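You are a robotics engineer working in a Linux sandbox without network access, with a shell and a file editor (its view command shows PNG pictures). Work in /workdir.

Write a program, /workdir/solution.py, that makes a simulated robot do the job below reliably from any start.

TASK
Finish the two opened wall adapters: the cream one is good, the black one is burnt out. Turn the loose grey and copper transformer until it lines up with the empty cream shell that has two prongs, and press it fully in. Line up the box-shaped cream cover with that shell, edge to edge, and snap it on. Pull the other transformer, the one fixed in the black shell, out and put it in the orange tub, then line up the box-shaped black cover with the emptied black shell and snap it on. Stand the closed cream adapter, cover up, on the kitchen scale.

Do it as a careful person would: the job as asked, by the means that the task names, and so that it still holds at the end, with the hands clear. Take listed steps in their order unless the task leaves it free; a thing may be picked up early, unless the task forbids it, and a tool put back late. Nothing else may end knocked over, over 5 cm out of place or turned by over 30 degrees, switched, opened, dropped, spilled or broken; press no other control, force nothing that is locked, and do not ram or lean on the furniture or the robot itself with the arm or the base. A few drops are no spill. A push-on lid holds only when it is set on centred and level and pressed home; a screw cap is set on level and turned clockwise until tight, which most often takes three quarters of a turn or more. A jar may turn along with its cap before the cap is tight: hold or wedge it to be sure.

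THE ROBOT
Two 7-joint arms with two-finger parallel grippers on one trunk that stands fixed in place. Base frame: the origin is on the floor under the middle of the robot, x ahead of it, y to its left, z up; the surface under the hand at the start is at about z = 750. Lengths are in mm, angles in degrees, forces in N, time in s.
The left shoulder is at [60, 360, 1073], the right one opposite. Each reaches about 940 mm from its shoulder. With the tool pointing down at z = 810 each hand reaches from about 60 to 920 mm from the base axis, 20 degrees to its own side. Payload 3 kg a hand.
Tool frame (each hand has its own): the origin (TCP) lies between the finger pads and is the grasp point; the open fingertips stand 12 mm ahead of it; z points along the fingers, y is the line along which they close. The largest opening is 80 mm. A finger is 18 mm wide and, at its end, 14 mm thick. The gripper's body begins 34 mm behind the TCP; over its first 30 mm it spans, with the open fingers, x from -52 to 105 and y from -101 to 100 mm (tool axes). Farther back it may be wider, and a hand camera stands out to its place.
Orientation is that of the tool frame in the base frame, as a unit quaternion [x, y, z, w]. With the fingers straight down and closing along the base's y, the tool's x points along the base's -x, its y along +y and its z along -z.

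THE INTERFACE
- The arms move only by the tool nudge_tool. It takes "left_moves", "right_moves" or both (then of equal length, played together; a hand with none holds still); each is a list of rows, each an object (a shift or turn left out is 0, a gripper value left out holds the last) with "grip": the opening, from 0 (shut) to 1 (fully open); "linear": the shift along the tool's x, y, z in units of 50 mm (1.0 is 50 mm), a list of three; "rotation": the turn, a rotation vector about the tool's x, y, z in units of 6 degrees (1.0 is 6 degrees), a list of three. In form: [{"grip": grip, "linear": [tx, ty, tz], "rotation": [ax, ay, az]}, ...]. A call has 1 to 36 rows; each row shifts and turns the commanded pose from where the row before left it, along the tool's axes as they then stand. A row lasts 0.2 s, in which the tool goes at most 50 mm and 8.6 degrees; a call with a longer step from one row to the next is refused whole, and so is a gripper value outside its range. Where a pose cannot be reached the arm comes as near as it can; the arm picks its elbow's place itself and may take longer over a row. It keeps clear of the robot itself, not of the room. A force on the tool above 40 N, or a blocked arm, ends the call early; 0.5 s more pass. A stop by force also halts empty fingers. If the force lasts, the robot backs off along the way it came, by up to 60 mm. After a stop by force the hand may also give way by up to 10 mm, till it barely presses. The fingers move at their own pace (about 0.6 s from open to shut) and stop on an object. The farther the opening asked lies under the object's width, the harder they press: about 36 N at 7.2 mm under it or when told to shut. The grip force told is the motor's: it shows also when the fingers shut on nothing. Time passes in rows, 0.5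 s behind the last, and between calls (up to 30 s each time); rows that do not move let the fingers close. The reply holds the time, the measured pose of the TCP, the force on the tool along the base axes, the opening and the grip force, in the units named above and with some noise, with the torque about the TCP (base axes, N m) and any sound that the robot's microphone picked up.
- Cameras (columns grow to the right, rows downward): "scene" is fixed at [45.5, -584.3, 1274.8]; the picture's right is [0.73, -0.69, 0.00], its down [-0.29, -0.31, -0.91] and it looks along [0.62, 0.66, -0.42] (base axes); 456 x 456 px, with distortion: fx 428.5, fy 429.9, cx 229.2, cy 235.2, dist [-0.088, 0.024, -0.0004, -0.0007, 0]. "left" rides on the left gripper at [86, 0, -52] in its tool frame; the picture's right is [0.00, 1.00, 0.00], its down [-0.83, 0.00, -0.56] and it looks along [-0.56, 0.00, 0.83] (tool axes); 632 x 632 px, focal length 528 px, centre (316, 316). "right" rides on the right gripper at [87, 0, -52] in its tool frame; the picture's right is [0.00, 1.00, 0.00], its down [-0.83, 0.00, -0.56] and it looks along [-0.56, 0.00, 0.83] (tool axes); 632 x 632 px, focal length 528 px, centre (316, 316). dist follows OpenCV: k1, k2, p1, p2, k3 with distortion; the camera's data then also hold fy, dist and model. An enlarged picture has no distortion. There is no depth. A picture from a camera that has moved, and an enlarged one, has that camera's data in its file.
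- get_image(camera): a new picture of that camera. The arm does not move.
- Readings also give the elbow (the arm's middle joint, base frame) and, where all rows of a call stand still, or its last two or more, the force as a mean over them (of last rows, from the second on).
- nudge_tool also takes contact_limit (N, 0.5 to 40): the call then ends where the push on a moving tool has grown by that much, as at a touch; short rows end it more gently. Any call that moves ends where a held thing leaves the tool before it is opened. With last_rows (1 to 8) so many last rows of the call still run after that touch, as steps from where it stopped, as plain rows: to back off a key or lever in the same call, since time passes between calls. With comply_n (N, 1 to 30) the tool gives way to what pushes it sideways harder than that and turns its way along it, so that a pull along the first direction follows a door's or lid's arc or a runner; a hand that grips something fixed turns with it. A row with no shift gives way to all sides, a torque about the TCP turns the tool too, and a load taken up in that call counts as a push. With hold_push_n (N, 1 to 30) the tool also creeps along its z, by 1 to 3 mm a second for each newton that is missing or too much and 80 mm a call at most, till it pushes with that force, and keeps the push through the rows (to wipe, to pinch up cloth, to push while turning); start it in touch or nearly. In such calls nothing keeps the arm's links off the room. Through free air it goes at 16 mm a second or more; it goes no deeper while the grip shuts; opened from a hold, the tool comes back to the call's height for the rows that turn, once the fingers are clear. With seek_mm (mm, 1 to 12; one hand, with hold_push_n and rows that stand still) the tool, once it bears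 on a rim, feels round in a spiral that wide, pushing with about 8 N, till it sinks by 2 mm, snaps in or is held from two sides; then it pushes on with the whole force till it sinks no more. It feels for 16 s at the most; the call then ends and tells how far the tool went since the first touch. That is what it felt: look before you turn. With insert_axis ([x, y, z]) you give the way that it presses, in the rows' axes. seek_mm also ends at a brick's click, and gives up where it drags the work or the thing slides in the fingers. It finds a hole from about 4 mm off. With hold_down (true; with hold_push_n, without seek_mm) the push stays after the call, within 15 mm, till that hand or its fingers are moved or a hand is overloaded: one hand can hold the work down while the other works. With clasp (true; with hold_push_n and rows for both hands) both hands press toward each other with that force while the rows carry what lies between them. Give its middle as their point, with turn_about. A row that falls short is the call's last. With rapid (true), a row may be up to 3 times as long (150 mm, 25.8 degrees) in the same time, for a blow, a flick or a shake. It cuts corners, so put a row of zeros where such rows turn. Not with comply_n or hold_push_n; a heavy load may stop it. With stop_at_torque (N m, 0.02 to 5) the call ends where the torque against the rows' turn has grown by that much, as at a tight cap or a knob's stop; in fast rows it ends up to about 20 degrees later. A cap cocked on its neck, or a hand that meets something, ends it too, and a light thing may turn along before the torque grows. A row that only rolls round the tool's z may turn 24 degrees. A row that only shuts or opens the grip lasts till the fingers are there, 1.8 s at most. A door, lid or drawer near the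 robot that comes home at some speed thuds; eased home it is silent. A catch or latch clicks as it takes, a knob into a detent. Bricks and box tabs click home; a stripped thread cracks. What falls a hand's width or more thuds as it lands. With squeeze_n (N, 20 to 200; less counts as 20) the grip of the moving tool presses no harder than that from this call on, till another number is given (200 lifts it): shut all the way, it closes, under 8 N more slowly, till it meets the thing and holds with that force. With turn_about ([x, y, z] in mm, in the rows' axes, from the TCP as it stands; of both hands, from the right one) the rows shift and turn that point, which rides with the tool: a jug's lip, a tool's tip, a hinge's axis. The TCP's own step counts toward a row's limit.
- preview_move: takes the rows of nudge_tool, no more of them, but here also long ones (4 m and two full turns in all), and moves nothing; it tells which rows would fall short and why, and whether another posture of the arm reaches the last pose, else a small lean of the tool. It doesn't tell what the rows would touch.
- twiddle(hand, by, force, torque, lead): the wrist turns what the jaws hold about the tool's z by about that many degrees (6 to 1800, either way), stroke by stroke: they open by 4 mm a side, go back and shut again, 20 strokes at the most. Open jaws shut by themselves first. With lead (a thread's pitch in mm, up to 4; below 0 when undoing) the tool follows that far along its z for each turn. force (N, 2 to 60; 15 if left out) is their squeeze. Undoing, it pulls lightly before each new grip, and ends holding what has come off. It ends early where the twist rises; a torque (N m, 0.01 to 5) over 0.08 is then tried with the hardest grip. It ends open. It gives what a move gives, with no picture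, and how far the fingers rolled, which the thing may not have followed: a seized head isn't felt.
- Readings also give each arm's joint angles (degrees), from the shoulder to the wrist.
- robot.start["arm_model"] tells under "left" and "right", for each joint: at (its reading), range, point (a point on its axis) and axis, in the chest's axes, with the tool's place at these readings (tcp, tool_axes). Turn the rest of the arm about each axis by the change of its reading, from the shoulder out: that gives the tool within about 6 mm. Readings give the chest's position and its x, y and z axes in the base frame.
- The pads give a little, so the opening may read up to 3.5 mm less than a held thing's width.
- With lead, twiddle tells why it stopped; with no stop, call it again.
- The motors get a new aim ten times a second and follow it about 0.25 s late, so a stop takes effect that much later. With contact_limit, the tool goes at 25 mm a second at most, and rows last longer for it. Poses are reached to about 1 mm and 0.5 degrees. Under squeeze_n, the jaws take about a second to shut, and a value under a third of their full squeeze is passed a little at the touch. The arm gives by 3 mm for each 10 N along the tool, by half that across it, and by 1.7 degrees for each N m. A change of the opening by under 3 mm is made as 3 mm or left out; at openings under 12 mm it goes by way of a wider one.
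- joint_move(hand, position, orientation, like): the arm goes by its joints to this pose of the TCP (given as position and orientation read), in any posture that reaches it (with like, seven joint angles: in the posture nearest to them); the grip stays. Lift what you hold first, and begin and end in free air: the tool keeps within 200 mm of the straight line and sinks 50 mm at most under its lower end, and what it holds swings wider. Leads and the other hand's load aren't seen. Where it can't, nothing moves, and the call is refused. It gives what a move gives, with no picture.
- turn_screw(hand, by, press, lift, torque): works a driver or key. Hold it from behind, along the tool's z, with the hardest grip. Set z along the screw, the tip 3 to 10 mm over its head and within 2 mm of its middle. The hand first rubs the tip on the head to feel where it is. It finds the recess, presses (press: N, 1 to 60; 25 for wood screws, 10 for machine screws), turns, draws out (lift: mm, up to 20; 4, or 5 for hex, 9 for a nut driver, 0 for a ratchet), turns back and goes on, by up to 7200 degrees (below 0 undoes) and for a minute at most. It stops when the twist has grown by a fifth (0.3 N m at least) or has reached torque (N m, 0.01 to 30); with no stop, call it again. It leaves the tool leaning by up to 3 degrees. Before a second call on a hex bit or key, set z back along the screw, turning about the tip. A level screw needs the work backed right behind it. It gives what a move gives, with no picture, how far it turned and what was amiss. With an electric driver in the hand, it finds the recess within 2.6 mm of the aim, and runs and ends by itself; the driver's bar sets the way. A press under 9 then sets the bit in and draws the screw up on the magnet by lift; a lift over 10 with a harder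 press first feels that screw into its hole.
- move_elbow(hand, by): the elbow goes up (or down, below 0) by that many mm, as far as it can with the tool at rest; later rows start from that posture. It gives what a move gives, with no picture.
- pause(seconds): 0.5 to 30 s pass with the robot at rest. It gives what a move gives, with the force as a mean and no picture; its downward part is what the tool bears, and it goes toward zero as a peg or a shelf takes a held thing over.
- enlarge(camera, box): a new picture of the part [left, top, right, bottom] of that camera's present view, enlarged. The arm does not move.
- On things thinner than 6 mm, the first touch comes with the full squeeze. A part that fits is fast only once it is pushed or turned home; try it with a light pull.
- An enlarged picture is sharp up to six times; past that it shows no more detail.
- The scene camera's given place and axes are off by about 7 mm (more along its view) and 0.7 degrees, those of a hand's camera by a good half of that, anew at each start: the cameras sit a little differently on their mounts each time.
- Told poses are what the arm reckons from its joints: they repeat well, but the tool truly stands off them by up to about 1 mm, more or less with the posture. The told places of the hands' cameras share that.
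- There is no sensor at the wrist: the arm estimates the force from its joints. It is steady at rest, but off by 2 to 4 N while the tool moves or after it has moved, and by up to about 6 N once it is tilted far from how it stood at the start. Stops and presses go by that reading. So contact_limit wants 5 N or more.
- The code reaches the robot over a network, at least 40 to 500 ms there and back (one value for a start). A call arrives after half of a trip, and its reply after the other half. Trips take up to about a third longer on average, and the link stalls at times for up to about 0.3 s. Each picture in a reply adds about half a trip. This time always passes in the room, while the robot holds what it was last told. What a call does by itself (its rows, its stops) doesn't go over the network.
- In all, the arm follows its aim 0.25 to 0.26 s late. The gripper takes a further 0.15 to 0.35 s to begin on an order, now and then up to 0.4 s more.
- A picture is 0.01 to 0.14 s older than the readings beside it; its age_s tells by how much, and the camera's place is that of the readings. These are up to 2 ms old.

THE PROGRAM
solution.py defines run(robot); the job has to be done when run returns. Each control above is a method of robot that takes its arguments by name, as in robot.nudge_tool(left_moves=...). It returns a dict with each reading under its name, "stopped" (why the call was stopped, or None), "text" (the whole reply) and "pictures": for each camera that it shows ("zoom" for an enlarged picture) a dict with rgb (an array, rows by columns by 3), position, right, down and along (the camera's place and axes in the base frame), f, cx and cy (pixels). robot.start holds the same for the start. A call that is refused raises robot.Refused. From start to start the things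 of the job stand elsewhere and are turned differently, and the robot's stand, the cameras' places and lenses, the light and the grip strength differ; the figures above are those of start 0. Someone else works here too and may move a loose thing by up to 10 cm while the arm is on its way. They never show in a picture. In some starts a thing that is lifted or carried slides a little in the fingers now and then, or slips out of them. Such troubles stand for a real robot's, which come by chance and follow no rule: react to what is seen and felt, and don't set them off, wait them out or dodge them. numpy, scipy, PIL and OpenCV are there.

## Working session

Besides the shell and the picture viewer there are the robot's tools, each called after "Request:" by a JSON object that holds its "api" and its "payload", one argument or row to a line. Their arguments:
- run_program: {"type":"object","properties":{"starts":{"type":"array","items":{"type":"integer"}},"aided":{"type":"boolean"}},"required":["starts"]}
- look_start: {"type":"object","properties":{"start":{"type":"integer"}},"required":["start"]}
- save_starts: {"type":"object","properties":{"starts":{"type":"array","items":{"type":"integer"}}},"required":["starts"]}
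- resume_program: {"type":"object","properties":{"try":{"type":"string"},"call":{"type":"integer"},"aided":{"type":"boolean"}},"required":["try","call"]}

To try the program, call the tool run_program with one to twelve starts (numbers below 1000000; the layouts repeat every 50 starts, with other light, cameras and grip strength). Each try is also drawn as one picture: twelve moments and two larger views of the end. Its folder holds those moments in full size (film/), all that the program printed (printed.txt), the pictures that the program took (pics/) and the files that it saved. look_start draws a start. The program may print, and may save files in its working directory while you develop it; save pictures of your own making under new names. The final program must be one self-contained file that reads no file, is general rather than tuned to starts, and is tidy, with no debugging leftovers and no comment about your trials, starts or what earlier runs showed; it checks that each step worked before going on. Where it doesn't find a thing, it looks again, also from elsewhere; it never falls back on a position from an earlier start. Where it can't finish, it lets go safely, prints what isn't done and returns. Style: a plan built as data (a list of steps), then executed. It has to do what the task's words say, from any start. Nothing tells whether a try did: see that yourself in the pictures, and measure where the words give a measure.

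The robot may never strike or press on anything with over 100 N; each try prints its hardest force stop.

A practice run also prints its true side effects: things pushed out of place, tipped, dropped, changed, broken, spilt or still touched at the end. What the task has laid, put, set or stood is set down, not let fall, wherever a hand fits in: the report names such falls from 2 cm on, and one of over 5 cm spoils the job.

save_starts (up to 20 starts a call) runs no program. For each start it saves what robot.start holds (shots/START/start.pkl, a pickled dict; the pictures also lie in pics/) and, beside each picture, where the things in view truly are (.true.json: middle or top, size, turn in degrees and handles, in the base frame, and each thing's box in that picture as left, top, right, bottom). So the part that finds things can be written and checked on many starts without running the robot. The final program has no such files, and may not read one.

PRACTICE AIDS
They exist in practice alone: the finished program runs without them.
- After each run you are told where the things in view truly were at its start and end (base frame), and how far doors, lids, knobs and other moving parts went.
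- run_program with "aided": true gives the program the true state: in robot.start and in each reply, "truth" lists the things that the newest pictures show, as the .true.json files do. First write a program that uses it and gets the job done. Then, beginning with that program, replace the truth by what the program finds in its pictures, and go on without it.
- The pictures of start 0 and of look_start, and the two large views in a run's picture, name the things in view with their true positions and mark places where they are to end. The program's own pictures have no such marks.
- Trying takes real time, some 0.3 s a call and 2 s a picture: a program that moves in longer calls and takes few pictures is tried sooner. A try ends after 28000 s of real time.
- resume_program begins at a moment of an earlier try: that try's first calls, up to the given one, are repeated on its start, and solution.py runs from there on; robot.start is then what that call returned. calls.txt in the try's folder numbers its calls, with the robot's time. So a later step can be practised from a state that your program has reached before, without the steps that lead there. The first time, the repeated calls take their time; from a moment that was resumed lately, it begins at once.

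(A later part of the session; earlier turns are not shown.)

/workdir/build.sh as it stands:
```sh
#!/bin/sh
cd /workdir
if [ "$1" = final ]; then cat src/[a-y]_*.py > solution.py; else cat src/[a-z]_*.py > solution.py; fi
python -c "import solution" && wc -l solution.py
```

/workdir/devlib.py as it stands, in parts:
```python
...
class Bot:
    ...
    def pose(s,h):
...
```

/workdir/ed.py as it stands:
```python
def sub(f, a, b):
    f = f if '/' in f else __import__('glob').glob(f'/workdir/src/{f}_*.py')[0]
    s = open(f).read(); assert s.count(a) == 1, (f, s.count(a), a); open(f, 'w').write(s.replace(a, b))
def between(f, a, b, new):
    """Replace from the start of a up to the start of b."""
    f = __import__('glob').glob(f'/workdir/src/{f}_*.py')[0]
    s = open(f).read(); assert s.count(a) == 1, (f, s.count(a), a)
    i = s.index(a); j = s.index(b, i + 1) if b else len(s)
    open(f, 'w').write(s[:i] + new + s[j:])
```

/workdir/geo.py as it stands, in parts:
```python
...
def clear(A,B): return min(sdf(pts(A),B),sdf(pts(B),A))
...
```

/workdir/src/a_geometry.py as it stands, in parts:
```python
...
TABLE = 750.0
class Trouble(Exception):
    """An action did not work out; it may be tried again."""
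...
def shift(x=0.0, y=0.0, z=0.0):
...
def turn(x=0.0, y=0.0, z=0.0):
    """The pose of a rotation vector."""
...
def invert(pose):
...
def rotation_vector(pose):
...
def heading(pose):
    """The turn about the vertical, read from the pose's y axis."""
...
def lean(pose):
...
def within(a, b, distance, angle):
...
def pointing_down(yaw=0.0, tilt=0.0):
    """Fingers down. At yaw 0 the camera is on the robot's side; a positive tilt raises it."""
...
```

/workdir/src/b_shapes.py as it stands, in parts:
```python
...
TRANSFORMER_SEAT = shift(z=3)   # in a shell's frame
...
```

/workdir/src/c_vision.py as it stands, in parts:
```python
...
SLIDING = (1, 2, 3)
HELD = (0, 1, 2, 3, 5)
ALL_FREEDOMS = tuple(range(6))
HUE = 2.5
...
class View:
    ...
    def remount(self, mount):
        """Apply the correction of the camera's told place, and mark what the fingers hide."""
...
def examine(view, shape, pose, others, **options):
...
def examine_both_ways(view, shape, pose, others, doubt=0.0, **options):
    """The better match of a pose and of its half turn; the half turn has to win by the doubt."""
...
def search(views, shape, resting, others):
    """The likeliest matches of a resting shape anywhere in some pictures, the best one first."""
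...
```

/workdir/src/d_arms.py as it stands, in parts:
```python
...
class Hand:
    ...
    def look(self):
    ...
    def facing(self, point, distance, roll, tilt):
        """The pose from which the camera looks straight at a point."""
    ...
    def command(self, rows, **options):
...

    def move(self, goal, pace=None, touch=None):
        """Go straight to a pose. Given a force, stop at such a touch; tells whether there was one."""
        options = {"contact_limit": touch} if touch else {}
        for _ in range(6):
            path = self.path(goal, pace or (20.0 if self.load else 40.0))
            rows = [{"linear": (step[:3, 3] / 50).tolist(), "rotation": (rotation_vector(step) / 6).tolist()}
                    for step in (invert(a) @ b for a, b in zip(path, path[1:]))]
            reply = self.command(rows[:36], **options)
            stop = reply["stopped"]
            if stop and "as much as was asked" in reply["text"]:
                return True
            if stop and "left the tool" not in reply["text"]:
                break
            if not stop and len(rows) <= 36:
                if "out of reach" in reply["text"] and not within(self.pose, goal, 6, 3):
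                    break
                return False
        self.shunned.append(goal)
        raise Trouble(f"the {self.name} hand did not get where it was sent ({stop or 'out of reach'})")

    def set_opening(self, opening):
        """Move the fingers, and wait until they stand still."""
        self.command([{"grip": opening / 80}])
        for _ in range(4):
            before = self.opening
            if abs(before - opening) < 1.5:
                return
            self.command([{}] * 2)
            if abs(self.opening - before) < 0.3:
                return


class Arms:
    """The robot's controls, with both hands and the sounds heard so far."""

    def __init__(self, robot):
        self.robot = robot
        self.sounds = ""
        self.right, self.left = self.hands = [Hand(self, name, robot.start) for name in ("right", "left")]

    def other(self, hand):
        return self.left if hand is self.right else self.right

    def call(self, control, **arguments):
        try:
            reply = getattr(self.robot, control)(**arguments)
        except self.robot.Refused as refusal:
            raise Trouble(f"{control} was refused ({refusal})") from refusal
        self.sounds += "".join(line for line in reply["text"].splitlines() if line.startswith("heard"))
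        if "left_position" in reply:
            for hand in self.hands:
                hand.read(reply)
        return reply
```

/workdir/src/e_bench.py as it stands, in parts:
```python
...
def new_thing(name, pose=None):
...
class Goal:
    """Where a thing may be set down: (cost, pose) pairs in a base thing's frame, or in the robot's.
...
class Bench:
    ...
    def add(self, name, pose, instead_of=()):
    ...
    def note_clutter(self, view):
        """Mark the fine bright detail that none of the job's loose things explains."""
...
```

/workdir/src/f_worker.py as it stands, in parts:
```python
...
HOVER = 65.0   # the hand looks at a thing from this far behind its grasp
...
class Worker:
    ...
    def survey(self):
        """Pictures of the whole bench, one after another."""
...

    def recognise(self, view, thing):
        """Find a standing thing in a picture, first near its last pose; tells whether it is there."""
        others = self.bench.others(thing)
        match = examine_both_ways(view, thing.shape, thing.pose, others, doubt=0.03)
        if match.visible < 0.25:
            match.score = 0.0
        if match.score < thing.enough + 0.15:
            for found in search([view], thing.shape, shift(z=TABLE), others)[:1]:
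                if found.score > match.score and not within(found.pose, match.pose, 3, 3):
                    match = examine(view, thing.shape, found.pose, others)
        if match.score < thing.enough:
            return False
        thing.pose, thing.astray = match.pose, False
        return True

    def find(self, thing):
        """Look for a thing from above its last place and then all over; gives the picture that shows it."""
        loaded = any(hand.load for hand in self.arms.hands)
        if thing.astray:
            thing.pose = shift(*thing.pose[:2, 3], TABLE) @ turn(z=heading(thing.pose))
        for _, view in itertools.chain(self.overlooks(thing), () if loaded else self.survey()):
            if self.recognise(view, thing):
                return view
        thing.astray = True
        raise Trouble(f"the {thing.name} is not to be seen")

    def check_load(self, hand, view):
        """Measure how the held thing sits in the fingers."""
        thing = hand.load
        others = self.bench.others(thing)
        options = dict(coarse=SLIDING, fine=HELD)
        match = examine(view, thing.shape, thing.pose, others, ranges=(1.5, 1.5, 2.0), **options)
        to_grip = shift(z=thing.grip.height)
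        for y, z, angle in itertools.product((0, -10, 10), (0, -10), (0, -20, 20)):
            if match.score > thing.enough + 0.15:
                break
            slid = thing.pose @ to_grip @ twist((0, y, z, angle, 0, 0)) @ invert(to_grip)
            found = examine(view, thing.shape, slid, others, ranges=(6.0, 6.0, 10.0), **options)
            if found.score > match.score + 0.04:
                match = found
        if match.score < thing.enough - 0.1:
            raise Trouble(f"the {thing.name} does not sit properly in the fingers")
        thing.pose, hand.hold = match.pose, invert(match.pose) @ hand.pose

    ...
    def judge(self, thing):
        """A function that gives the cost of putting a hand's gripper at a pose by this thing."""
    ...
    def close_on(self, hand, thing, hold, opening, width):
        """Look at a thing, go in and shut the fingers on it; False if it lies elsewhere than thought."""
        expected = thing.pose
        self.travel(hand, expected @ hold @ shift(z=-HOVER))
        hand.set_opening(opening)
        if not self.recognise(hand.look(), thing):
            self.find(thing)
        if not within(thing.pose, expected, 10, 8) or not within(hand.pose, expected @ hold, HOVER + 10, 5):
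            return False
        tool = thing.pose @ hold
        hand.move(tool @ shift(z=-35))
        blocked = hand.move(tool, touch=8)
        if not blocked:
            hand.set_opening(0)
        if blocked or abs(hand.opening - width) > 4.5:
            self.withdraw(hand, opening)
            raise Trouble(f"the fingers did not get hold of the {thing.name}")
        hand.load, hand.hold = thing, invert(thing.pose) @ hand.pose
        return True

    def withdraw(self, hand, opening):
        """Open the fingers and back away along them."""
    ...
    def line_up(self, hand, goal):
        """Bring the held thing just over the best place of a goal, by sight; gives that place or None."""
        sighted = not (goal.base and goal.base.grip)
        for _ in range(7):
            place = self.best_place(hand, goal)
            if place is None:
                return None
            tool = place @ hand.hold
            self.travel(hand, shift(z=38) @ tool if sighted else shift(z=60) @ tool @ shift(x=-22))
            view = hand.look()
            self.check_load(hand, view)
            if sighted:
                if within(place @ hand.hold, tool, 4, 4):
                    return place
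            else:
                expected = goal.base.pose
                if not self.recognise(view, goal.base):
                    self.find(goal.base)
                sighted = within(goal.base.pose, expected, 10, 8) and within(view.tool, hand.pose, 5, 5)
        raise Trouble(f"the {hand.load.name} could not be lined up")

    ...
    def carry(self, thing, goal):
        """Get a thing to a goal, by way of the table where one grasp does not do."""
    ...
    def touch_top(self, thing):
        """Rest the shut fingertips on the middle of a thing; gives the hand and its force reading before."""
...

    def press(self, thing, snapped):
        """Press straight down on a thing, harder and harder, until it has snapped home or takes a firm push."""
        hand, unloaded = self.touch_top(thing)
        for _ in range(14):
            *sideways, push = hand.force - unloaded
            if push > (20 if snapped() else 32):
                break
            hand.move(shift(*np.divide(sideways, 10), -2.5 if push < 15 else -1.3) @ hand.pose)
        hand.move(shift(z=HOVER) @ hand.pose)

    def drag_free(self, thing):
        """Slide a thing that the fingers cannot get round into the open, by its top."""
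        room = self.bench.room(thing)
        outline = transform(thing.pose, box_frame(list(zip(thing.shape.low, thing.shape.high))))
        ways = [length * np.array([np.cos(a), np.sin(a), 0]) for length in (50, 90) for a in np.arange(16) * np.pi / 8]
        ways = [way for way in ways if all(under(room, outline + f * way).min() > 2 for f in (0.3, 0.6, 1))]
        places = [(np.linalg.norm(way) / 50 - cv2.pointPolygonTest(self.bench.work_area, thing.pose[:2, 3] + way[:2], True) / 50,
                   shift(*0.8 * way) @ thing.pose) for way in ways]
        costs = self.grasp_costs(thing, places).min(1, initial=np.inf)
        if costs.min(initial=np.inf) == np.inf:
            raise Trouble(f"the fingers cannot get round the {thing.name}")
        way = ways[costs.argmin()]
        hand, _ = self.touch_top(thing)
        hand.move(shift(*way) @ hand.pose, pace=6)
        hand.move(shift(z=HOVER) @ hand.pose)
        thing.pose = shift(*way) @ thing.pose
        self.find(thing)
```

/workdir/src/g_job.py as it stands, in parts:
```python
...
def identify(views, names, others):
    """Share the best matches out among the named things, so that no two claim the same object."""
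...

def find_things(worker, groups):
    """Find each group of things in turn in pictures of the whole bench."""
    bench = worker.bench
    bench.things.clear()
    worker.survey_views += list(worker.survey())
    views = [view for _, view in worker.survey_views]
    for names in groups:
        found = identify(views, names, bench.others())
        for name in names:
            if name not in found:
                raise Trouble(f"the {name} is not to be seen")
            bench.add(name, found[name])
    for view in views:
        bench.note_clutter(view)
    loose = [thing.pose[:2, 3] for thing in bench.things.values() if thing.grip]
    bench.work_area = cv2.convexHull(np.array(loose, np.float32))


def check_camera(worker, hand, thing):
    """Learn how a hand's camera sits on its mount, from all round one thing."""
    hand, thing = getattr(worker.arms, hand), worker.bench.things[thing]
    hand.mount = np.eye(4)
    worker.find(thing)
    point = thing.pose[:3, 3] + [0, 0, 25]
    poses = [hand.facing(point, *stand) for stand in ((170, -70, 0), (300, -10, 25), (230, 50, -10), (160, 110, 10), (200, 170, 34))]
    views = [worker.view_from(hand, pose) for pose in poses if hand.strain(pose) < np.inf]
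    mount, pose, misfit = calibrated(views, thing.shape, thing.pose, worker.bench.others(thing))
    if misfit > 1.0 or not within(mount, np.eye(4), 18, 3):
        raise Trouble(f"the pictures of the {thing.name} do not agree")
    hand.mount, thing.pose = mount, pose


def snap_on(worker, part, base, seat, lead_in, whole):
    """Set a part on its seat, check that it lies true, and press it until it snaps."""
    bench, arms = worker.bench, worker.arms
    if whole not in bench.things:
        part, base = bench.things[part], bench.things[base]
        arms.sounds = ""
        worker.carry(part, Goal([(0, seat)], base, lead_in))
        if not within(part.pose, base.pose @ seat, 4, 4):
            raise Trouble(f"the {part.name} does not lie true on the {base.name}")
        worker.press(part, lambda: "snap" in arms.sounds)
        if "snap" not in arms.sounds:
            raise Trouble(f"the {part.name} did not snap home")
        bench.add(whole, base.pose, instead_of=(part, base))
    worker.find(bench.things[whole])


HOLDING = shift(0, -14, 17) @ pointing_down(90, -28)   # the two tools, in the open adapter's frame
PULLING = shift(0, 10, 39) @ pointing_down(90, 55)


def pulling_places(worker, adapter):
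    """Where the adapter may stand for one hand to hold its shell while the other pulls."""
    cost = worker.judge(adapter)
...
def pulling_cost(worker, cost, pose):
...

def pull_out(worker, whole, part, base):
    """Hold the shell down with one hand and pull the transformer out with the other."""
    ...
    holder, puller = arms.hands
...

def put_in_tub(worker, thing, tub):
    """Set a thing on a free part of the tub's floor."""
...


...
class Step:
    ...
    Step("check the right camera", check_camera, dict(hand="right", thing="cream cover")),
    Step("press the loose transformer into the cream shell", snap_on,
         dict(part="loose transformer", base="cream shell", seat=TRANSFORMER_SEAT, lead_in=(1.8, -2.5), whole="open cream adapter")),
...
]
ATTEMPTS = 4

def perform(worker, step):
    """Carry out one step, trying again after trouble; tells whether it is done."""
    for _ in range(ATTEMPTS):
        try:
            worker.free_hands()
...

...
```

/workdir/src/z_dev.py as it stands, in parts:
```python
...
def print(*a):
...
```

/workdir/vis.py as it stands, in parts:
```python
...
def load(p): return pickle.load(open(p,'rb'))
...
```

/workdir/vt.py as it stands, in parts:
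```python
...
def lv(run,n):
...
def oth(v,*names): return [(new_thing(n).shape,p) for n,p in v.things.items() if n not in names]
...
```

```bash
cd /workdir && cat > t13.py <<'EOF'
from vt import *
import sys
for run in sys.argv[1:]:
  for f in sorted(glob.glob(f'/workdir/runs/{run}*/v*.pkl')):
    n=int(f[-7:-4]); d=pickle.load(open(f,'rb')); name=d['load']
    if not name or name=='burnt transformer' and lean(d['tool'])<140: continue
    v=lv(f.split('/')[-2],n); t=new_thing(name); o=oth(v,name); out=[]
    off=shift(-3,7.7,19) if 'transf' in name else shift(z=15) if 'cover' in name else shift(-8,6.5,11)
    key='adapter transformer' if 'transf' in name else 'adapter cover' if 'cover' in name else 'wall adapter'
    X=[x for x in d['truth'] if x['name']==key]
    if not X: continue
    x=min(X,key=lambda x:np.linalg.norm(x['centre']-v.tool[:3,3]))
    for fine in (HELD,ALL_FREEDOMS):
        m=examine(v,t.shape,v.things[name],o,coarse=SLIDING,fine=fine,ranges=(3.,3.,4.))
        r=rotation_vector(turn(z=-heading(m.pose))@m.pose)
        e=m.pose[:3,:3].T@((m.pose@off)[:3,3]-x['centre'])
        out.append('%.2f err %s rot %s yaw %.1f'%(m.score,e.round(1),r[:2].round(1),(heading(m.pose)-x['yaw']+180)%360-180))
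    print(f.split('/')[-2][:10],n,name[:9],'tilt',x['tilt'],' | '.join(out))
EOF
python t13.py 016 021
```

```text
016_start0 22 loose tra tilt 1 0.75 err [ 0.4  0.5 -0.5] rot [-0.1  0.1] yaw -0.0 | 0.76 err [ 0.7  0.9 -0.4] rot [ 0.3 -1. ] yaw 0.2
016_start0 23 loose tra tilt 1 0.79 err [ 0.5  0.7 -0. ] rot [ 0.4 -0.1] yaw 0.2 | 0.82 err [ 0.8  0.5 -0.1] rot [ 0.1 -1.1] yaw 0.5
016_start0 24 loose tra tilt 1 0.77 err [-0.9  1.   0.6] rot [1.  0.1] yaw -0.3 | 0.75 err [-0.7  0.8  0.3] rot [ 0.9 -0.7] yaw 0.0
016_start0 27 loose tra tilt 1 0.76 err [ 0.4  0.7 -0.6] rot [-0.3 -0.1] yaw 0.3 | 0.79 err [ 0.5  0.9 -0.5] rot [-0.1 -0.8] yaw 0.4
016_start0 28 loose tra tilt 1 0.81 err [0.6 0.3 0. ] rot [ 0.1 -0.1] yaw -0.1 | 0.83 err [ 0.8  0.1 -0.1] rot [-0.1 -0.9] yaw 0.3
016_start0 32 cream cov tilt 1 0.86 err [ 0.7  0.3 -0.2] rot [-0.9 -0.1] yaw 0.6 | 0.86 err [ 0.8  0.3 -0.2] rot [-0.9 -0.1] yaw 0.6
016_start0 33 cream cov tilt 1 0.83 err [ 1.2  0.  -0.6] rot [ 0.2 -0.1] yaw 0.8 | 0.83 err [ 1.4  0.  -0.6] rot [ 0.2 -0.4] yaw 0.4
016_start0 38 open blac tilt 1 0.72 err [-0.9  0.1  0.8] rot [-0.3 -0.2] yaw -0.7 | 0.74 err [-0.4  0.   0.9] rot [-0.4 -1.3] yaw -0.1
016_start0 49 burnt tra tilt 0 0.79 err [0.6 1.9 0.7] rot [-0.   0.1] yaw 0.2 | 0.80 err [0.5 1.9 0.7] rot [0.  0.2] yaw 0.1
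016_start0 50 burnt tra tilt 3 0.76 err [-0.7  1.6 -0.4] rot [ 2.1 -0.3] yaw 0.2 | 0.74 err [-0.7  1.6 -0.4] rot [ 2.1 -0.2] yaw 0.2
016_start0 51 burnt tra tilt 1 0.76 err [-0.6  1.1 -0.4] rot [-0.4  0.2] yaw 0.2 | 0.77 err [-0.6  1.1 -0.4] rot [-0.4  0.4] yaw 0.1
021_start1 22 loose tra tilt 1 0.77 err [-0.1  1.1  0.6] rot [-0.4 -0.2] yaw 0.0 | 0.87 err [0.3 1.1 0.5] rot [-0.3 -1.5] yaw -0.3
021_start1 23 loose tra tilt 1 0.85 err [ 0.3  0.5 -0.1] rot [ 0.  -0.3] yaw 0.1 | 0.86 err [ 0.6  0.6 -0.3] rot [ 0.1 -1.6] yaw -0.3
021_start1 26 loose tra tilt 3 0.68 err [-0.4  2.  -1.2] rot [-0.7  0. ] yaw 0.8 | 0.82 err [ 0.7  1.1 -0.1] rot [-0. -3.] yaw -0.3
021_start1 27 loose tra tilt 3 0.68 err [-0.5  1.3  0. ] rot [ 0.  -0.1] yaw 1.3 | 0.85 err [0.6 1.  0.4] rot [ 0.4 -3. ] yaw -0.3
021_start1 30 loose tra tilt 2 0.72 err [-0.2  1.4 -0.5] rot [-0.3  0.2] yaw 0.5 | 0.85 err [0.7 0.9 0.1] rot [ 0.1 -2.2] yaw -0.3
021_start1 31 loose tra tilt 2 0.76 err [ 0.2  1.  -0.1] rot [ 0.1 -0.5] yaw 0.3 | 0.86 err [0.9 0.7 0.3] rot [ 0.4 -2.7] yaw -0.3
021_start1 34 loose tra tilt 3 0.63 err [-0.5  1.4  0.8] rot [ 0.4 -0.2] yaw 0.9 | 0.80 err [ 0.7  1.9 -0.4] rot [ 0.  -3.5] yaw -0.0
021_start1 35 loose tra tilt 3 0.67 err [-0.3  0.5 -0. ] rot [-0.5 -0.2] yaw 1.2 | 0.82 err [ 0.8  0.6 -0.4] rot [-0.6 -3.4] yaw 0.0
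021_start1 39 cream cov tilt 0 0.89 err [ 0.7  0.9 -0.2] rot [-0.4 -0.4] yaw -0.4 | 0.90 err [ 0.8  0.8 -0.2] rot [-0.5 -0.6] yaw -0.5
021_start1 40 cream cov tilt 0 0.91 err [ 0.1  0.7 -0.5] rot [-0.7  0.1] yaw -0.3 | 0.90 err [ 0.2  0.7 -0.5] rot [-0.7 -0.1] yaw -0.5
021_start1 45 open blac tilt 2 0.73 err [-0.7  0.4  1.4] rot [ 0.1 -0.3] yaw -2.4 | 0.83 err [ 0.6 -0.3  0.4] rot [ 0.2 -2.7] yaw -0.7
021_start2 26 loose tra tilt 2 0.74 err [ 0.3 -0.7 -0.5] rot [ 0.9 -0.1] yaw -1.1 | 0.78 err [ 0.6 -1.  -0.7] rot [ 0.7 -1.5] yaw -0.6
021_start2 27 loose tra tilt 2 0.76 err [-0.2 -0.5  0.1] rot [-0.3  0.2] yaw -1.1 | 0.85 err [ 0.1 -1.3 -0.4] rot [-0.7 -1.5] yaw -0.4
021_start3 22 loose tra tilt 1 0.74 err [-0.  0. -0.] rot [0.  0.1] yaw -1.0 | 0.80 err [ 0.5  0.4 -0.2] rot [ 0.8 -1.8] yaw -0.7
021_start3 23 loose tra tilt 30 0.68 err [-0.3 -0.4 -0.2] rot [31.7  0.9] yaw -1.2 | 0.72 err [ 0.  -0.9 -0.4] rot [30.9 -0.8] yaw -0.4
021_start3 24 loose tra tilt 1 0.72 err [-1.5  1.8  0.3] rot [0.3 0.1] yaw -1.7 | 0.74 err [-0.9  1.2 -0.4] rot [ 0.6 -1.9] yaw -0.4
021_start3 25 loose tra tilt 2 0.74 err [-1.6  2.   0.7] rot [-0.1  0.1] yaw -2.2 | 0.77 err [-1.   1.5  0. ] rot [ 0.3 -1.9] yaw -0.7
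021_start3 28 loose tra tilt 3 0.73 err [-0.8  1.3 -0.1] rot [-1.2 -0.3] yaw -0.4 | 0.79 err [-0.2  1.8  0.1] rot [-0.4 -2.2] yaw -1.2
021_start3 29 loose tra tilt 2 0.76 err [-0.9  1.2 -0. ] rot [-0.1  0.2] yaw 0.4 | 0.80 err [-0.5  1.4 -0.2] rot [ 0.  -1.5] yaw -0.1
021_start3 33 cream cov tilt 0 0.81 err [-0.1  0.7  0. ] rot [-0.8  0. ] yaw -1.3 | 0.81 err [-0.1  0.7  0. ] rot [-0.8  0.2] yaw -1.2
021_start3 34 cream cov tilt 1 0.82 err [ 0.4  0.7 -0.2] rot [ 0.1 -0.2] yaw -0.9 | 0.83 err [ 0.3  0.8 -0.2] rot [0.1 0. ] yaw -0.6
021_start3 39 open blac tilt 1 0.75 err [0.7 2.1 0.8] rot [0.4 0.1] yaw -3.0 | 0.81 err [1.8 1.4 0.4] rot [-0.1 -1.8] yaw -1.4
021_start5 22 loose tra tilt 3 0.75 err [-1.1 -1.9 -1.2] rot [-0.3 -0.2] yaw -0.4 | 0.84 err [-0.2 -1.4 -1.1] rot [ 0.4 -3.5] yaw 0.0
021_start5 23 loose tra tilt 3 0.70 err [-0.8 -1.4 -0.6] rot [0.1 0.1] yaw -0.0 | 0.85 err [ 0.1 -0.7 -0.5] rot [ 0.5 -3.2] yaw 0.1
021_start5 27 cream cov tilt 0 0.75 err [-0.6 -0.3 -0.4] rot [-0.1 -0. ] yaw -0.3 | 0.75 err [-0.6 -0.3 -0.5] rot [-0.1 -0. ] yaw -0.3
021_start5 28 cream cov tilt 0 0.79 err [-0.8 -0.8 -0.2] rot [-0.2  0.1] yaw 0.3 | 0.81 err [-0.6 -0.8 -0.2] rot [-0.2 -0.2] yaw -0.2
021_start5 33 open blac tilt 1 0.72 err [-1.6 -0.9  0.9] rot [-0.2 -0.1] yaw -0.1 | 0.78 err [-1.1 -0.5  0.6] rot [-0.1 -1.1] yaw -0.5
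```

```bash
cd /workdir && python - <<'EOF'
from ed import *
sub('c', "HELD = (0, 1, 2, 3, 5)\n", "")
between('d', "    def move(self", "class Arms:", '''    def move(self, goal, pace=None, touch=None):
        """Go straight to a pose. Given a force, stop at such a touch; tells whether there was one."""
        options = {"contact_limit": touch} if touch else {}
        leaving = goal[2, 3] > self.pose[2, 3] + 20 and within(self.pose, goal, 100, 5)
        for _ in range(4):
            path = self.path(goal, pace or (20.0 if self.load else 40.0))
            rows = [{"linear": (step[:3, 3] / 50).tolist(), "rotation": (rotation_vector(step) / 6).tolist()}
                    for step in (invert(a) @ b for a, b in zip(path, path[1:]))]
            reply = self.command(rows[:36], **options)
            stop = reply["stopped"]
            if stop and touch and "force" in stop:
                return True
            if stop and not leaving and "left the tool" not in stop:
                break
            if not stop and len(rows) <= 36:
                if "out of reach" in reply["text"] and not within(self.pose, goal, 6, 3):
                    break
                return False
        self.shunned.append(goal)
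        raise Trouble(f"the {self.name} hand did not get where it was sent ({stop or 'out of reach'})")

    def set_opening(self, opening):
        """Move the fingers, and wait until they stand still."""
        for _ in range(4):
            before = self.opening
            self.command([{"grip": opening / 80}])
            if abs(self.opening - opening) < 1.5 or abs(self.opening - before) < 0.3:
                return


''')
between('f', "    def recognise(", "    def find(", '''    def recognise(self, view, thing):
        """Find a standing thing in a picture, first near its last pose; tells whether it is there."""
        others = self.bench.others(thing)
        match = examine_both_ways(view, thing.shape, thing.pose, others, doubt=0.03)
        if match.visible < 0.25 or match.score < thing.enough - 0.1:
            match = None
        if not match or match.score < thing.enough + 0.1:
            for lead in search([view], thing.shape, shift(z=TABLE), others)[:1]:
                found = examine(view, thing.shape, lead.pose, others)
                if lead.score > thing.enough and (not match or found.score > match.score + 0.03):
                    match = found
        if match:
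            thing.pose, thing.astray = match.pose, False
        return bool(match)

''')
sub('f', "coarse=SLIDING, fine=HELD)", "coarse=SLIDING, fine=ALL_FREEDOMS)")
sub('f', "ranges=(1.5, 1.5, 2.0), **options)", "ranges=(2.0, 2.0, 3.0), **options)")
sub('f', "            if match.score > thing.enough + 0.15:", "            if match.score > thing.enough + 0.1:")
sub('f', '''        if not self.recognise(hand.look(), thing):
            self.find(thing)
        if not within(thing.pose, expected''', '''        if self.arms.other(hand).load is not thing and not self.recognise(hand.look(), thing):
            self.find(thing)
        if not within(thing.pose, expected''')
sub('f', '''        hand.load, hand.hold = thing, invert(thing.pose) @ hand.pose
''', '''        missed = (invert(tool) @ hand.pose)[:3, 3]
        hand.load, hand.hold = thing, hold @ shift(missed[0], 0, missed[2])
        thing.pose = hand.pose @ invert(hand.hold)
''')
sub('f', '''                if not self.recognise(hand.look(), thing):
                    self.find(thing)
                return True
''', '''                view = hand.look()
                if not self.recognise(view, thing):
                    self.find(thing)
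                elif goal.base and goal.base.grip:
                    self.adjust(view, goal.base)
                return True
''')
sub('f', '''    def find(self, thing):''', '''    def adjust(self, view, thing):
        """Follow a small shift of a thing that may be half hidden."""
        match = examine(view, thing.shape, thing.pose, self.bench.others(thing), ranges=(3.0, 3.0, 3.0))
        if match.score > thing.enough:
            thing.pose = match.pose

    def find(self, thing):''')
between('f', "    def press(", "    def drag_free(", '''    def press(self, thing, slide, snapped):
        """Slide a thing a little by its top and press it down, harder and harder, until it has snapped home.

        The arm is steered against its drift under the load. At full force it feels round in a small circle.
        """
        hand, unloaded = self.touch_top(thing)
        spot = hand.pose[:2, 3] + slide
        stages = [(spot, force) for force in (7, 7, 11, 15, 19, 23, 27, 30, 32, 32)]
        stages += [(spot + 2.5 * np.array([np.cos(a), np.sin(a)]), 32) for a in np.arange(9) * np.pi / 4]
        for aim, force in stages:
            felt = hand.force - unloaded
            if snapped() and felt[2] > 12:
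                break
            step = [*aim - hand.pose[:2, 3] + felt[:2] / 4, max((felt[2] - force) / 2.8, -4)]
            hand.move(shift(*step) @ hand.pose, touch=30)
        hand.move(shift(z=HOVER) @ hand.pose, pace=10)

''')
between('g', "def find_things(", "def check_camera(", '''def find_things(worker, groups):
    """Find each group of things in turn in pictures of the whole bench."""
    bench = worker.bench
    bench.things.clear()
    worker.survey_views = list(worker.survey())
    for names in groups:
        found = identify([view for _, view in worker.survey_views], names, bench.others())
        for name in names:
            if name not in found:
                raise Trouble(f"the {name} is not to be seen")
            bench.add(name, found[name])


def map_bench(worker):
    """With the cameras checked, measure the things again in the first pictures, and map the clutter."""
    bench = worker.bench
    for hand, view in worker.survey_views:
        view.remount(hand.mount)
    for thing in bench.things.values():
        matches = [examine_both_ways(view, thing.shape, thing.pose, bench.others(thing), ranges=(12.0, 12.0, 5.0))
                   for _, view in worker.survey_views]
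        best = max(matches, key=lambda match: match.score * min(1.0, 0.3 + 0.8 * match.visible))
        if best.score > thing.enough and best.visible > 0.5:
            thing.pose = best.pose
    for _, view in worker.survey_views:
        bench.note_clutter(view)
    loose = [thing.pose[:2, 3] for thing in bench.things.values() if thing.grip]
    bench.work_area = cv2.convexHull(np.array(loose, np.float32))


# Distance, wrist roll, tilt and sideways shift of the views that check a camera.
STANDS = [(170, -70, 0, 0), (300, -10, 25, -105), (300, -10, 25, 105), (230, 50, -10, 0), (160, 110, 10, 0),
          (200, 170, 34, 0)]


''')
sub('g', "poses = [hand.facing(point, *stand) for stand in ((170, -70, 0), (300, -10, 25), (230, 50, -10), (160, 110, 10), (200, 170, 34))]",
    "poses = [hand.facing(point, *stand) @ shift(y=aside) for *stand, aside in STANDS]")
between('g', "def snap_on(", "HOLDING =", '''def snap_on(worker, part, base, seat, lead_in, whole):
    """Set a part on its seat, check that it lies true, and press it until it snaps."""
    bench = worker.bench

    def snapped():
        return "snap" in worker.arms.sounds

    if whole not in bench.things:
        part, base = bench.things[part], bench.things[base]
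        if not snapped():
            worker.carry(part, Goal([(0, seat)], base, lead_in))
            if not within(part.pose, base.pose @ seat, 4.5, 3.5):
                raise Trouble(f"the {part.name} does not lie true on the {base.name}")
            miss = (base.pose @ seat - part.pose)[:2, 3]
            worker.press(part, miss * (np.linalg.norm(miss) > 1.3), snapped)
        if not snapped():
            raise Trouble(f"the {part.name} did not snap home")
        bench.add(whole, base.pose, instead_of=(part, base))
    worker.find(bench.things[whole])


''')
sub('g', "PULLING = shift(0, 10, 39) @ pointing_down(90, 55)\n", "PULLING = shift(0, 10, 39) @ pointing_down(90, 55)\nOFF_SEAT = shift(2, -7)\n")
between('g', "def pull_out(", "def put_in_tub(", '''def pull_apart(worker, adapter):
    """Hold the shell down with one hand, pull the transformer out of its seat, and rest it beside that."""
    holder, puller = worker.arms.hands
    if not worker.close_on(holder, adapter, HOLDING, 80, 62):
        raise Trouble(f"the {adapter.name} has moved")
    standing = adapter.pose
    try:
        if not worker.close_on(puller, adapter, PULLING, 64, 45):
            raise Trouble(f"the {adapter.name} has moved")
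        unloaded, slack = holder.force[2], puller.force[2]
        holder.move(shift(z=-4) @ holder.pose, touch=30)
        for _ in range(20):
            if "pop" in worker.arms.sounds or slack - puller.force[2] > 33:
                break
            if holder.force[2] - unloaded < 29:
                holder.move(shift(z=-1) @ holder.pose, touch=30)
            puller.move(shift(z=1.2) @ puller.pose, touch=30)
        if "pop" not in worker.arms.sounds:
            raise Trouble("the transformer did not come loose")
        beside = standing @ OFF_SEAT @ puller.hold
        puller.move(shift(z=6) @ beside, touch=15)
        puller.move(shift(z=-6) @ beside, pace=2, touch=6)
    finally:
        for hand, opening in ((puller, 64), (holder, 80)):
            if hand.load:
                worker.withdraw(hand, opening)
        adapter.pose = standing


def pull_out(worker, whole, part, base):
    """Stand the open adapter where both hands reach it, and pull its transformer loose."""
    bench = worker.bench
    if whole in bench.things:
        adapter = bench.things[whole]
        if "pop" not in worker.arms.sounds:
            worker.find(adapter)
            worker.homes.setdefault("black adapter", adapter.pose)
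            if not (-60 < heading(adapter.pose) < 0 and pulling_cost(worker, worker.judge(adapter), adapter.pose) < 6):
                worker.carry(adapter, Goal(pulling_places(worker, adapter)))
            pull_apart(worker, adapter)
        bench.add(base, adapter.pose, instead_of=[adapter])
        bench.add(part, adapter.pose @ OFF_SEAT @ TRANSFORMER_SEAT)
    worker.find(bench.things[part])


''')
sub('g', '''    Step("press the loose''', '''    Step("map the bench", map_bench),
    Step("press the loose''')
sub('g', "ATTEMPTS = 4", "ATTEMPTS = 7")
sub('g', '''    for _ in range(ATTEMPTS):
''', '''    worker.arms.sounds = ""
    for _ in range(ATTEMPTS):
''')
EOF
./build.sh
```

```text
1482 solution.py
```

Request:
{"api": "run_program", "payload": {
  "starts": [1,2,3,5,7,8],
  "aided": true
}}

```text
start 1: the program ran to its end; ended at 456 s after 262 calls; force stops 0; side effects: none; picture: runs/023_start1/film.png
truly, at the start (base frame, mm): adapter transformer middle [461.0, -262.0, 769.0], turned 6.0 degrees; cream adapter shell top [660.0, -116.0, 753.0], turned 17.0 degrees; wall adapter middle [650.0, -112.0, 761.0], turned 17.0 degrees; adapter transformer middle [608.0, 73.0, 772.0], turned -90.0 degrees; copper tub middle [830.0, 310.0, 782.0], turned -88.0 degrees; wall adapter middle [607.0, 78.0, 761.0], turned -90.0 degrees; kitchen scale pan top [838.0, 100.0, 768.0], turned -90.0 degrees; adapter cover middle [600.0, 220.0, 765.0], turned -90.0 degrees; adapter cover middle [620.0, -320.0, 765.0], turned -90.0 degrees; kitchen scale tare button middle [734.0, 45.0, 769.0], slid to -0.0 (shut 0.0, open 2.0); bundled power cord middle [768.0, -102.0, 763.0], turned -90.0 degrees; kitchen scale middle [820.0, 100.0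, 759.0], turned -90.0 degrees; small copper coil middle [870.0, 340.0, 760.0], turned -90.0 degrees; boards tub middle [834.0, 500.0, 782.0], turned -92.0 degrees
truly, at the end (base frame, mm): cream adapter shell top [837.0, 101.0, 771.0], turned 60.0 degrees; wall adapter middle [827.0, 97.0, 779.0], turned 60.0 degrees; adapter transformer middle [805.0, 316.0, 773.0], turned 2.0 degrees; copper tub middle [830.0, 310.0, 782.0], turned -88.0 degrees; wall adapter middle [607.0, 78.0, 761.0], turned -90.0 degrees; kitchen scale pan top [838.0, 100.0, 768.0], turned -90.0 degrees
truly, parts that move: kitchen scale tare button slides from 0 (shut) to 2 (open) mm: -0 at the start, -0 to -0 on the way, -0 at the end
All steps are done.
calls 262 pics 56 robot s 456.0 real s 564

start 2: the program ran to its end; ended at 466 s after 308 calls; force stops 1, the hardest at 40 N; side effects: none; picture: runs/023_start2/film.png
truly, at the start (base frame, mm): adapter transformer middle [494.0, 26.0, 769.0], turned 61.0 degrees; cream adapter shell top [723.0, -378.0, 753.0], turned -178.0 degrees; wall adapter middle [731.0, -384.0, 761.0], turned -178.0 degrees; adapter transformer middle [608.0, 23.0, 772.0], turned -90.0 degrees; copper tub middle [830.0, 260.0, 782.0], turned -88.0 degrees; wall adapter middle [607.0, 28.0, 761.0], turned -90.0 degrees; kitchen scale pan top [838.0, 50.0, 768.0], turned -90.0 degrees; adapter cover middle [600.0, 170.0, 765.0], turned -90.0 degrees; small copper coil middle [870.0, 290.0, 760.0], turned -90.0 degrees; kitchen scale tare button middle [734.0, -5.0, 769.0], slid to -0.0 (shut 0.0, open 2.0); kitchen scale middle [820.0, 50.0, 759.0], turned -90.0 degrees; adapter cover middle [620.0, -370.0, 765.0],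 turned -90.0 degrees; boards tub middle [834.0, 450.0, 782.0], turned -92.0 degrees; small circuit board middle [870.0, 450.0, 761.0], turned -78.0 degrees
truly, at the end (base frame, mm): adapter transformer middle [648.0, -132.0, 772.0], turned -120.0 degrees; cream adapter shell top [640.0, -131.0, 753.0], turned -120.0 degrees; wall adapter middle [650.0, -127.0, 761.0], turned -120.0 degrees; adapter transformer middle [804.0, 267.0, 773.0], turned 2.0 degrees; copper tub middle [830.0, 260.0, 782.0], turned -88.0 degrees; wall adapter middle [606.0, 28.0, 761.0], turned -90.0 degrees; kitchen scale pan top [838.0, 50.0, 768.0], turned -90.0 degrees
truly, parts that move: kitchen scale tare button slides from 0 (shut) to 2 (open) mm: -0 at the start, -0 to -0 on the way, -0 at the end
Trouble (snap the black cover on): the black cover slipped out of the fingers.
Trouble (stand the cream adapter on the scale): the cream adapter does not sit properly in the fingers.
Trouble (stand the cream adapter on the scale): the cream adapter does not sit properly in the fingers.
Trouble (stand the cream adapter on the scale): the cream adapter does not sit properly in the fingers.
Trouble (stand the cream adapter on the scale): the cream adapter does not sit properly in the fingers.
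Trouble (stand the cream adapter on the scale): the cream adapter does not sit properly in the fingers.
Trouble (stand the cream adapter on the scale): the cream adapter does not sit properly in the fingers.
Trouble (stand the cream adapter on the scale): there is no room to set the cream adapter down.
Not done: stand the cream adapter on the scale; take the hands away.
calls 308 pics 66 robot s 466.4 real s 585

start 3: the program ran to its end; ended at 430 s after 286 calls; force stops 0; side effects: black adapter was pushed out of place; picture: runs/023_start3/film.png
truly, at the start (base frame, mm): adapter transformer middle [438.0, -120.0, 769.0], turned -154.0 degrees; cream adapter shell top [692.0, -280.0, 753.0], turned 3.0 degrees; wall adapter middle [684.0, -274.0, 761.0], turned 3.0 degrees; adapter transformer middle [558.0, 73.0, 772.0], turned -90.0 degrees; copper tub middle [780.0, 310.0, 782.0], turned -88.0 degrees; wall adapter middle [557.0, 78.0, 761.0], turned -90.0 degrees; kitchen scale pan top [788.0, 100.0, 768.0], turned -90.0 degrees; adapter cover middle [570.0, -320.0, 765.0], turned -90.0 degrees; adapter cover middle [550.0, 220.0, 765.0], turned -90.0 degrees; bundled power cord middle [718.0, -102.0, 763.0], turned -90.0 degrees; kitchen scale tare button middle [684.0, 45.0, 769.0], slid to -0.0 (shut 0.0, open 2.0); kitchen scale middle [770.0, 100.0, 759.0], turned -90.0 degrees; gold cable connector middle [823.0, -322.0, 756.0], turned -167.0 degrees; antenna cable end middle [860.0, -305.0, 761.0]
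truly, at the end (base frame, mm): cream adapter shell top [690.0, -282.0, 753.0], turned 3.0 degrees; wall adapter middle [682.0, -276.0, 761.0], turned 3.0 degrees; adapter transformer middle [534.0, -41.0, 769.0], turned -131.0 degrees; copper tub middle [780.0, 310.0, 782.0], turned -88.0 degrees; wall adapter middle [531.0, 93.0, 761.0], turned -56.0 degrees; adapter cover middle [550.0, 220.0, 765.0], turned -90.0 degrees; adapter cover middle [690.0, -282.0, 787.0], turned 3.0 degrees
truly, parts that move: kitchen scale tare button slides from 0 (shut) to 2 (open) mm: -0 at the start, -0 to -0 on the way, -0 at the end
Trouble (put that transformer in the orange tub): the burnt transformer slipped out of the fingers.
Trouble (put that transformer in the orange tub): the burnt transformer slipped out of the fingers.
Trouble (put that transformer in the orange tub): the fingers did not get hold of the burnt transformer.
Trouble (put that transformer in the orange tub): the fingers did not get hold of the burnt transformer.
Trouble (put that transformer in the orange tub): the fingers did not get hold of the burnt transformer.
Trouble (put that transformer in the orange tub): the fingers did not get hold of the burnt transformer.
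Trouble (put that transformer in the orange tub): the fingers did not get hold of the burnt transformer.
Not done: put that transformer in the orange tub; snap the black cover on; stand the black adapter as it stood; stand the cream adapter on the scale; take the hands away.
calls 286 pics 62 robot s 429.9 real s 545

start 5: the program ran to its end; ended at 499 s after 266 calls; force stops 0; side effects: none; picture: runs/023_start5/film.png
truly, at the start (base frame, mm): adapter transformer middle [737.0, -241.0, 769.0], turned -165.0 degrees; cream adapter shell top [524.0, -165.0, 753.0], turned 55.0 degrees; wall adapter middle [514.0, -168.0, 761.0], turned 55.0 degrees; adapter transformer middle [608.0, 123.0, 772.0], turned -90.0 degrees; copper tub middle [830.0, 360.0, 782.0], turned -88.0 degrees; wall adapter middle [607.0, 128.0, 761.0], turned -90.0 degrees; kitchen scale pan top [838.0, 150.0, 768.0], turned -90.0 degrees; adapter cover middle [620.0, -270.0, 765.0], turned -90.0 degrees; adapter cover middle [600.0, 270.0, 765.0], turned -90.0 degrees; bundled power cord middle [768.0, -53.0, 763.0], turned -90.0 degrees; kitchen scale tare button middle [734.0, 95.0, 769.0], slid to -0.0 (shut 0.0, open 2.0); kitchen scale middle [820.0, 150.0, 759.0], turned -90.0 degrees; gold cable connector middle [873.0, -272.0, 756.0], turned -167.0 degrees
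truly, at the end (base frame, mm): cream adapter shell top [838.0, 150.0, 771.0], turned 91.0 degrees; wall adapter middle [832.0, 142.0, 779.0], turned 91.0 degrees; adapter transformer middle [805.0, 366.0, 773.0], turned 2.0 degrees; copper tub middle [830.0, 360.0, 782.0], turned -88.0 degrees; wall adapter middle [606.0, 128.0, 761.0], turned -90.0 degrees; kitchen scale pan top [838.0, 150.0, 768.0], turned -90.0 degrees
truly, parts that move: kitchen scale tare button slides from 0 (shut) to 2 (open) mm: -0 at the start, -0 to -0 on the way, -0 at the end
All steps are done.
calls 266 pics 56 robot s 499.0 real s 602

start 7: the program ran to its end; ended at 673 s after 408 calls; force stops 4, the hardest at 56 N; side effects: none; picture: runs/023_start7/film.png
truly, at the start (base frame, mm): adapter transformer middle [666.0, -282.0, 769.0], turned -22.0 degrees; cream adapter shell top [441.0, -75.0, 753.0], turned 89.0 degrees; wall adapter middle [434.0, -83.0, 761.0], turned 89.0 degrees; adapter transformer middle [558.0, 73.0, 772.0], turned -90.0 degrees; copper tub middle [780.0, 310.0, 782.0], turned -88.0 degrees; wall adapter middle [557.0, 78.0, 761.0], turned -90.0 degrees; kitchen scale pan top [788.0, 100.0, 768.0], turned -90.0 degrees; adapter cover middle [550.0, 220.0, 765.0], turned -90.0 degrees; adapter cover middle [570.0, -320.0, 765.0], turned -90.0 degrees; kitchen scale tare button middle [684.0, 45.0, 769.0], slid to -0.0 (shut 0.0, open 2.0); bundled power cord middle [718.0, -102.0, 763.0], turned -90.0 degrees; small copper coil middle [820.0, 340.0, 760.0], turned -90.0 degrees; kitchen scale middle [770.0, 100.0, 759.0], turned -90.0 degrees; boards tub middle [784.0, 500.0, 782.0], turned -92.0 degrees
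truly, at the end (base frame, mm): wall adapter middle [781.0, 92.0, 779.0], turned 91.0 degrees; adapter transformer middle [755.0, 316.0, 773.0], turned 2.0 degrees; copper tub middle [780.0, 310.0, 782.0], turned -88.0 degrees; wall adapter middle [557.0, 78.0, 761.0], turned -90.0 degrees
truly, parts that move: kitchen scale tare button slides from 0 (shut) to 2 (open) mm: -0 at the start, -0 to -0 on the way, -0 at the end
Trouble (stand the cream adapter on the scale): the cream adapter does not sit properly in the fingers.
Trouble (stand the cream adapter on the scale): the cream adapter does not sit properly in the fingers.
Trouble (stand the cream adapter on the scale): the cream adapter does not sit properly in the fingers.
Trouble (stand the cream adapter on the scale): the cream adapter does not sit properly in the fingers.
Trouble (stand the cream adapter on the scale): the cream adapter does not sit properly in the fingers.
Trouble (stand the cream adapter on the scale): the cream adapter does not sit properly in the fingers.
Trouble (stand the cream adapter on the scale): the cream adapter does not sit properly in the fingers.
Not done: stand the cream adapter on the scale; take the hands away.
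calls 408 pics 84 robot s 672.9 real s 831

start 8: the program ran to its end; ended at 744 s after 407 calls; force stops 1, the hardest at 40 N; side effects: none; picture: runs/023_start8/film.png
truly, at the start (base frame, mm): adapter transformer middle [467.0, -93.0, 769.0], turned 66.0 degrees; cream adapter shell top [639.0, -335.0, 753.0], turned 180.0 degrees; wall adapter middle [647.0, -342.0, 761.0], turned 180.0 degrees; adapter transformer middle [458.0, 23.0, 772.0], turned -90.0 degrees; copper tub middle [680.0, 260.0, 782.0], turned -88.0 degrees; wall adapter middle [457.0, 28.0, 761.0], turned -90.0 degrees; kitchen scale pan top [688.0, 50.0, 768.0], turned -90.0 degrees; adapter cover middle [470.0, -370.0, 765.0], turned -90.0 degrees; adapter cover middle [450.0, 170.0, 765.0], turned -90.0 degrees; bundled power cord middle [618.0, -152.0, 763.0], turned -90.0 degrees; gold cable connector middle [723.0, -372.0, 756.0], turned -167.0 degrees; antenna cable end middle [760.0, -355.0, 761.0]; kitchen scale tare button middle [584.0, -5.0, 769.0], slid to -0.0 (shut 0.0, open 2.0); kitchen scale middle [670.0, 50.0, 759.0], turned -90.0 degrees; antenna lead middle [807.0, -346.0, 774.0]; coiled antenna cable middle [807.0, -320.0, 762.0], turned -90.0 degrees
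truly, at the end (base frame, mm): cream adapter shell top [689.0, 52.0, 771.0], turned -180.0 degrees; wall adapter middle [697.0, 45.0, 779.0], turned -180.0 degrees; adapter transformer middle [655.0, 266.0, 773.0], turned 2.0 degrees; copper tub middle [680.0, 260.0, 782.0], turned -88.0 degrees; wall adapter middle [457.0, 28.0, 761.0], turned -90.0 degrees; kitchen scale pan top [688.0, 50.0, 768.0], turned -90.0 degrees; boards tub middle [684.0, 450.0, 782.0], turned -92.0 degrees; wire tub middle [688.0, 640.0, 782.0], turned -89.0 degrees; gold cable connector middle [723.0, -372.0, 756.0], turned -167.0 degrees
truly, parts that move: kitchen scale tare button slides from 0 (shut) to 2 (open) mm: -0 at the start, -0 to -0 on the way, -0 at the end
Trouble (stand the cream adapter on the scale): the cream adapter does not sit properly in the fingers.
Trouble (stand the cream adapter on the scale): the cream adapter does not sit properly in the fingers.
Trouble (stand the cream adapter on the scale): the cream adapter does not sit properly in the fingers.
Trouble (stand the cream adapter on the scale): the cream adapter does not sit properly in the fingers.
Trouble (stand the cream adapter on the scale): the cream adapter does not sit properly in the fingers.
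Trouble (stand the cream adapter on the scale): the cream adapter does not sit properly in the fingers.
Trouble (stand the cream adapter on the scale): the cream adapter does not sit properly in the fingers.
Not done: stand the cream adapter on the scale; take the hands away.
calls 407 pics 86 robot s 744.3 real s 889
```

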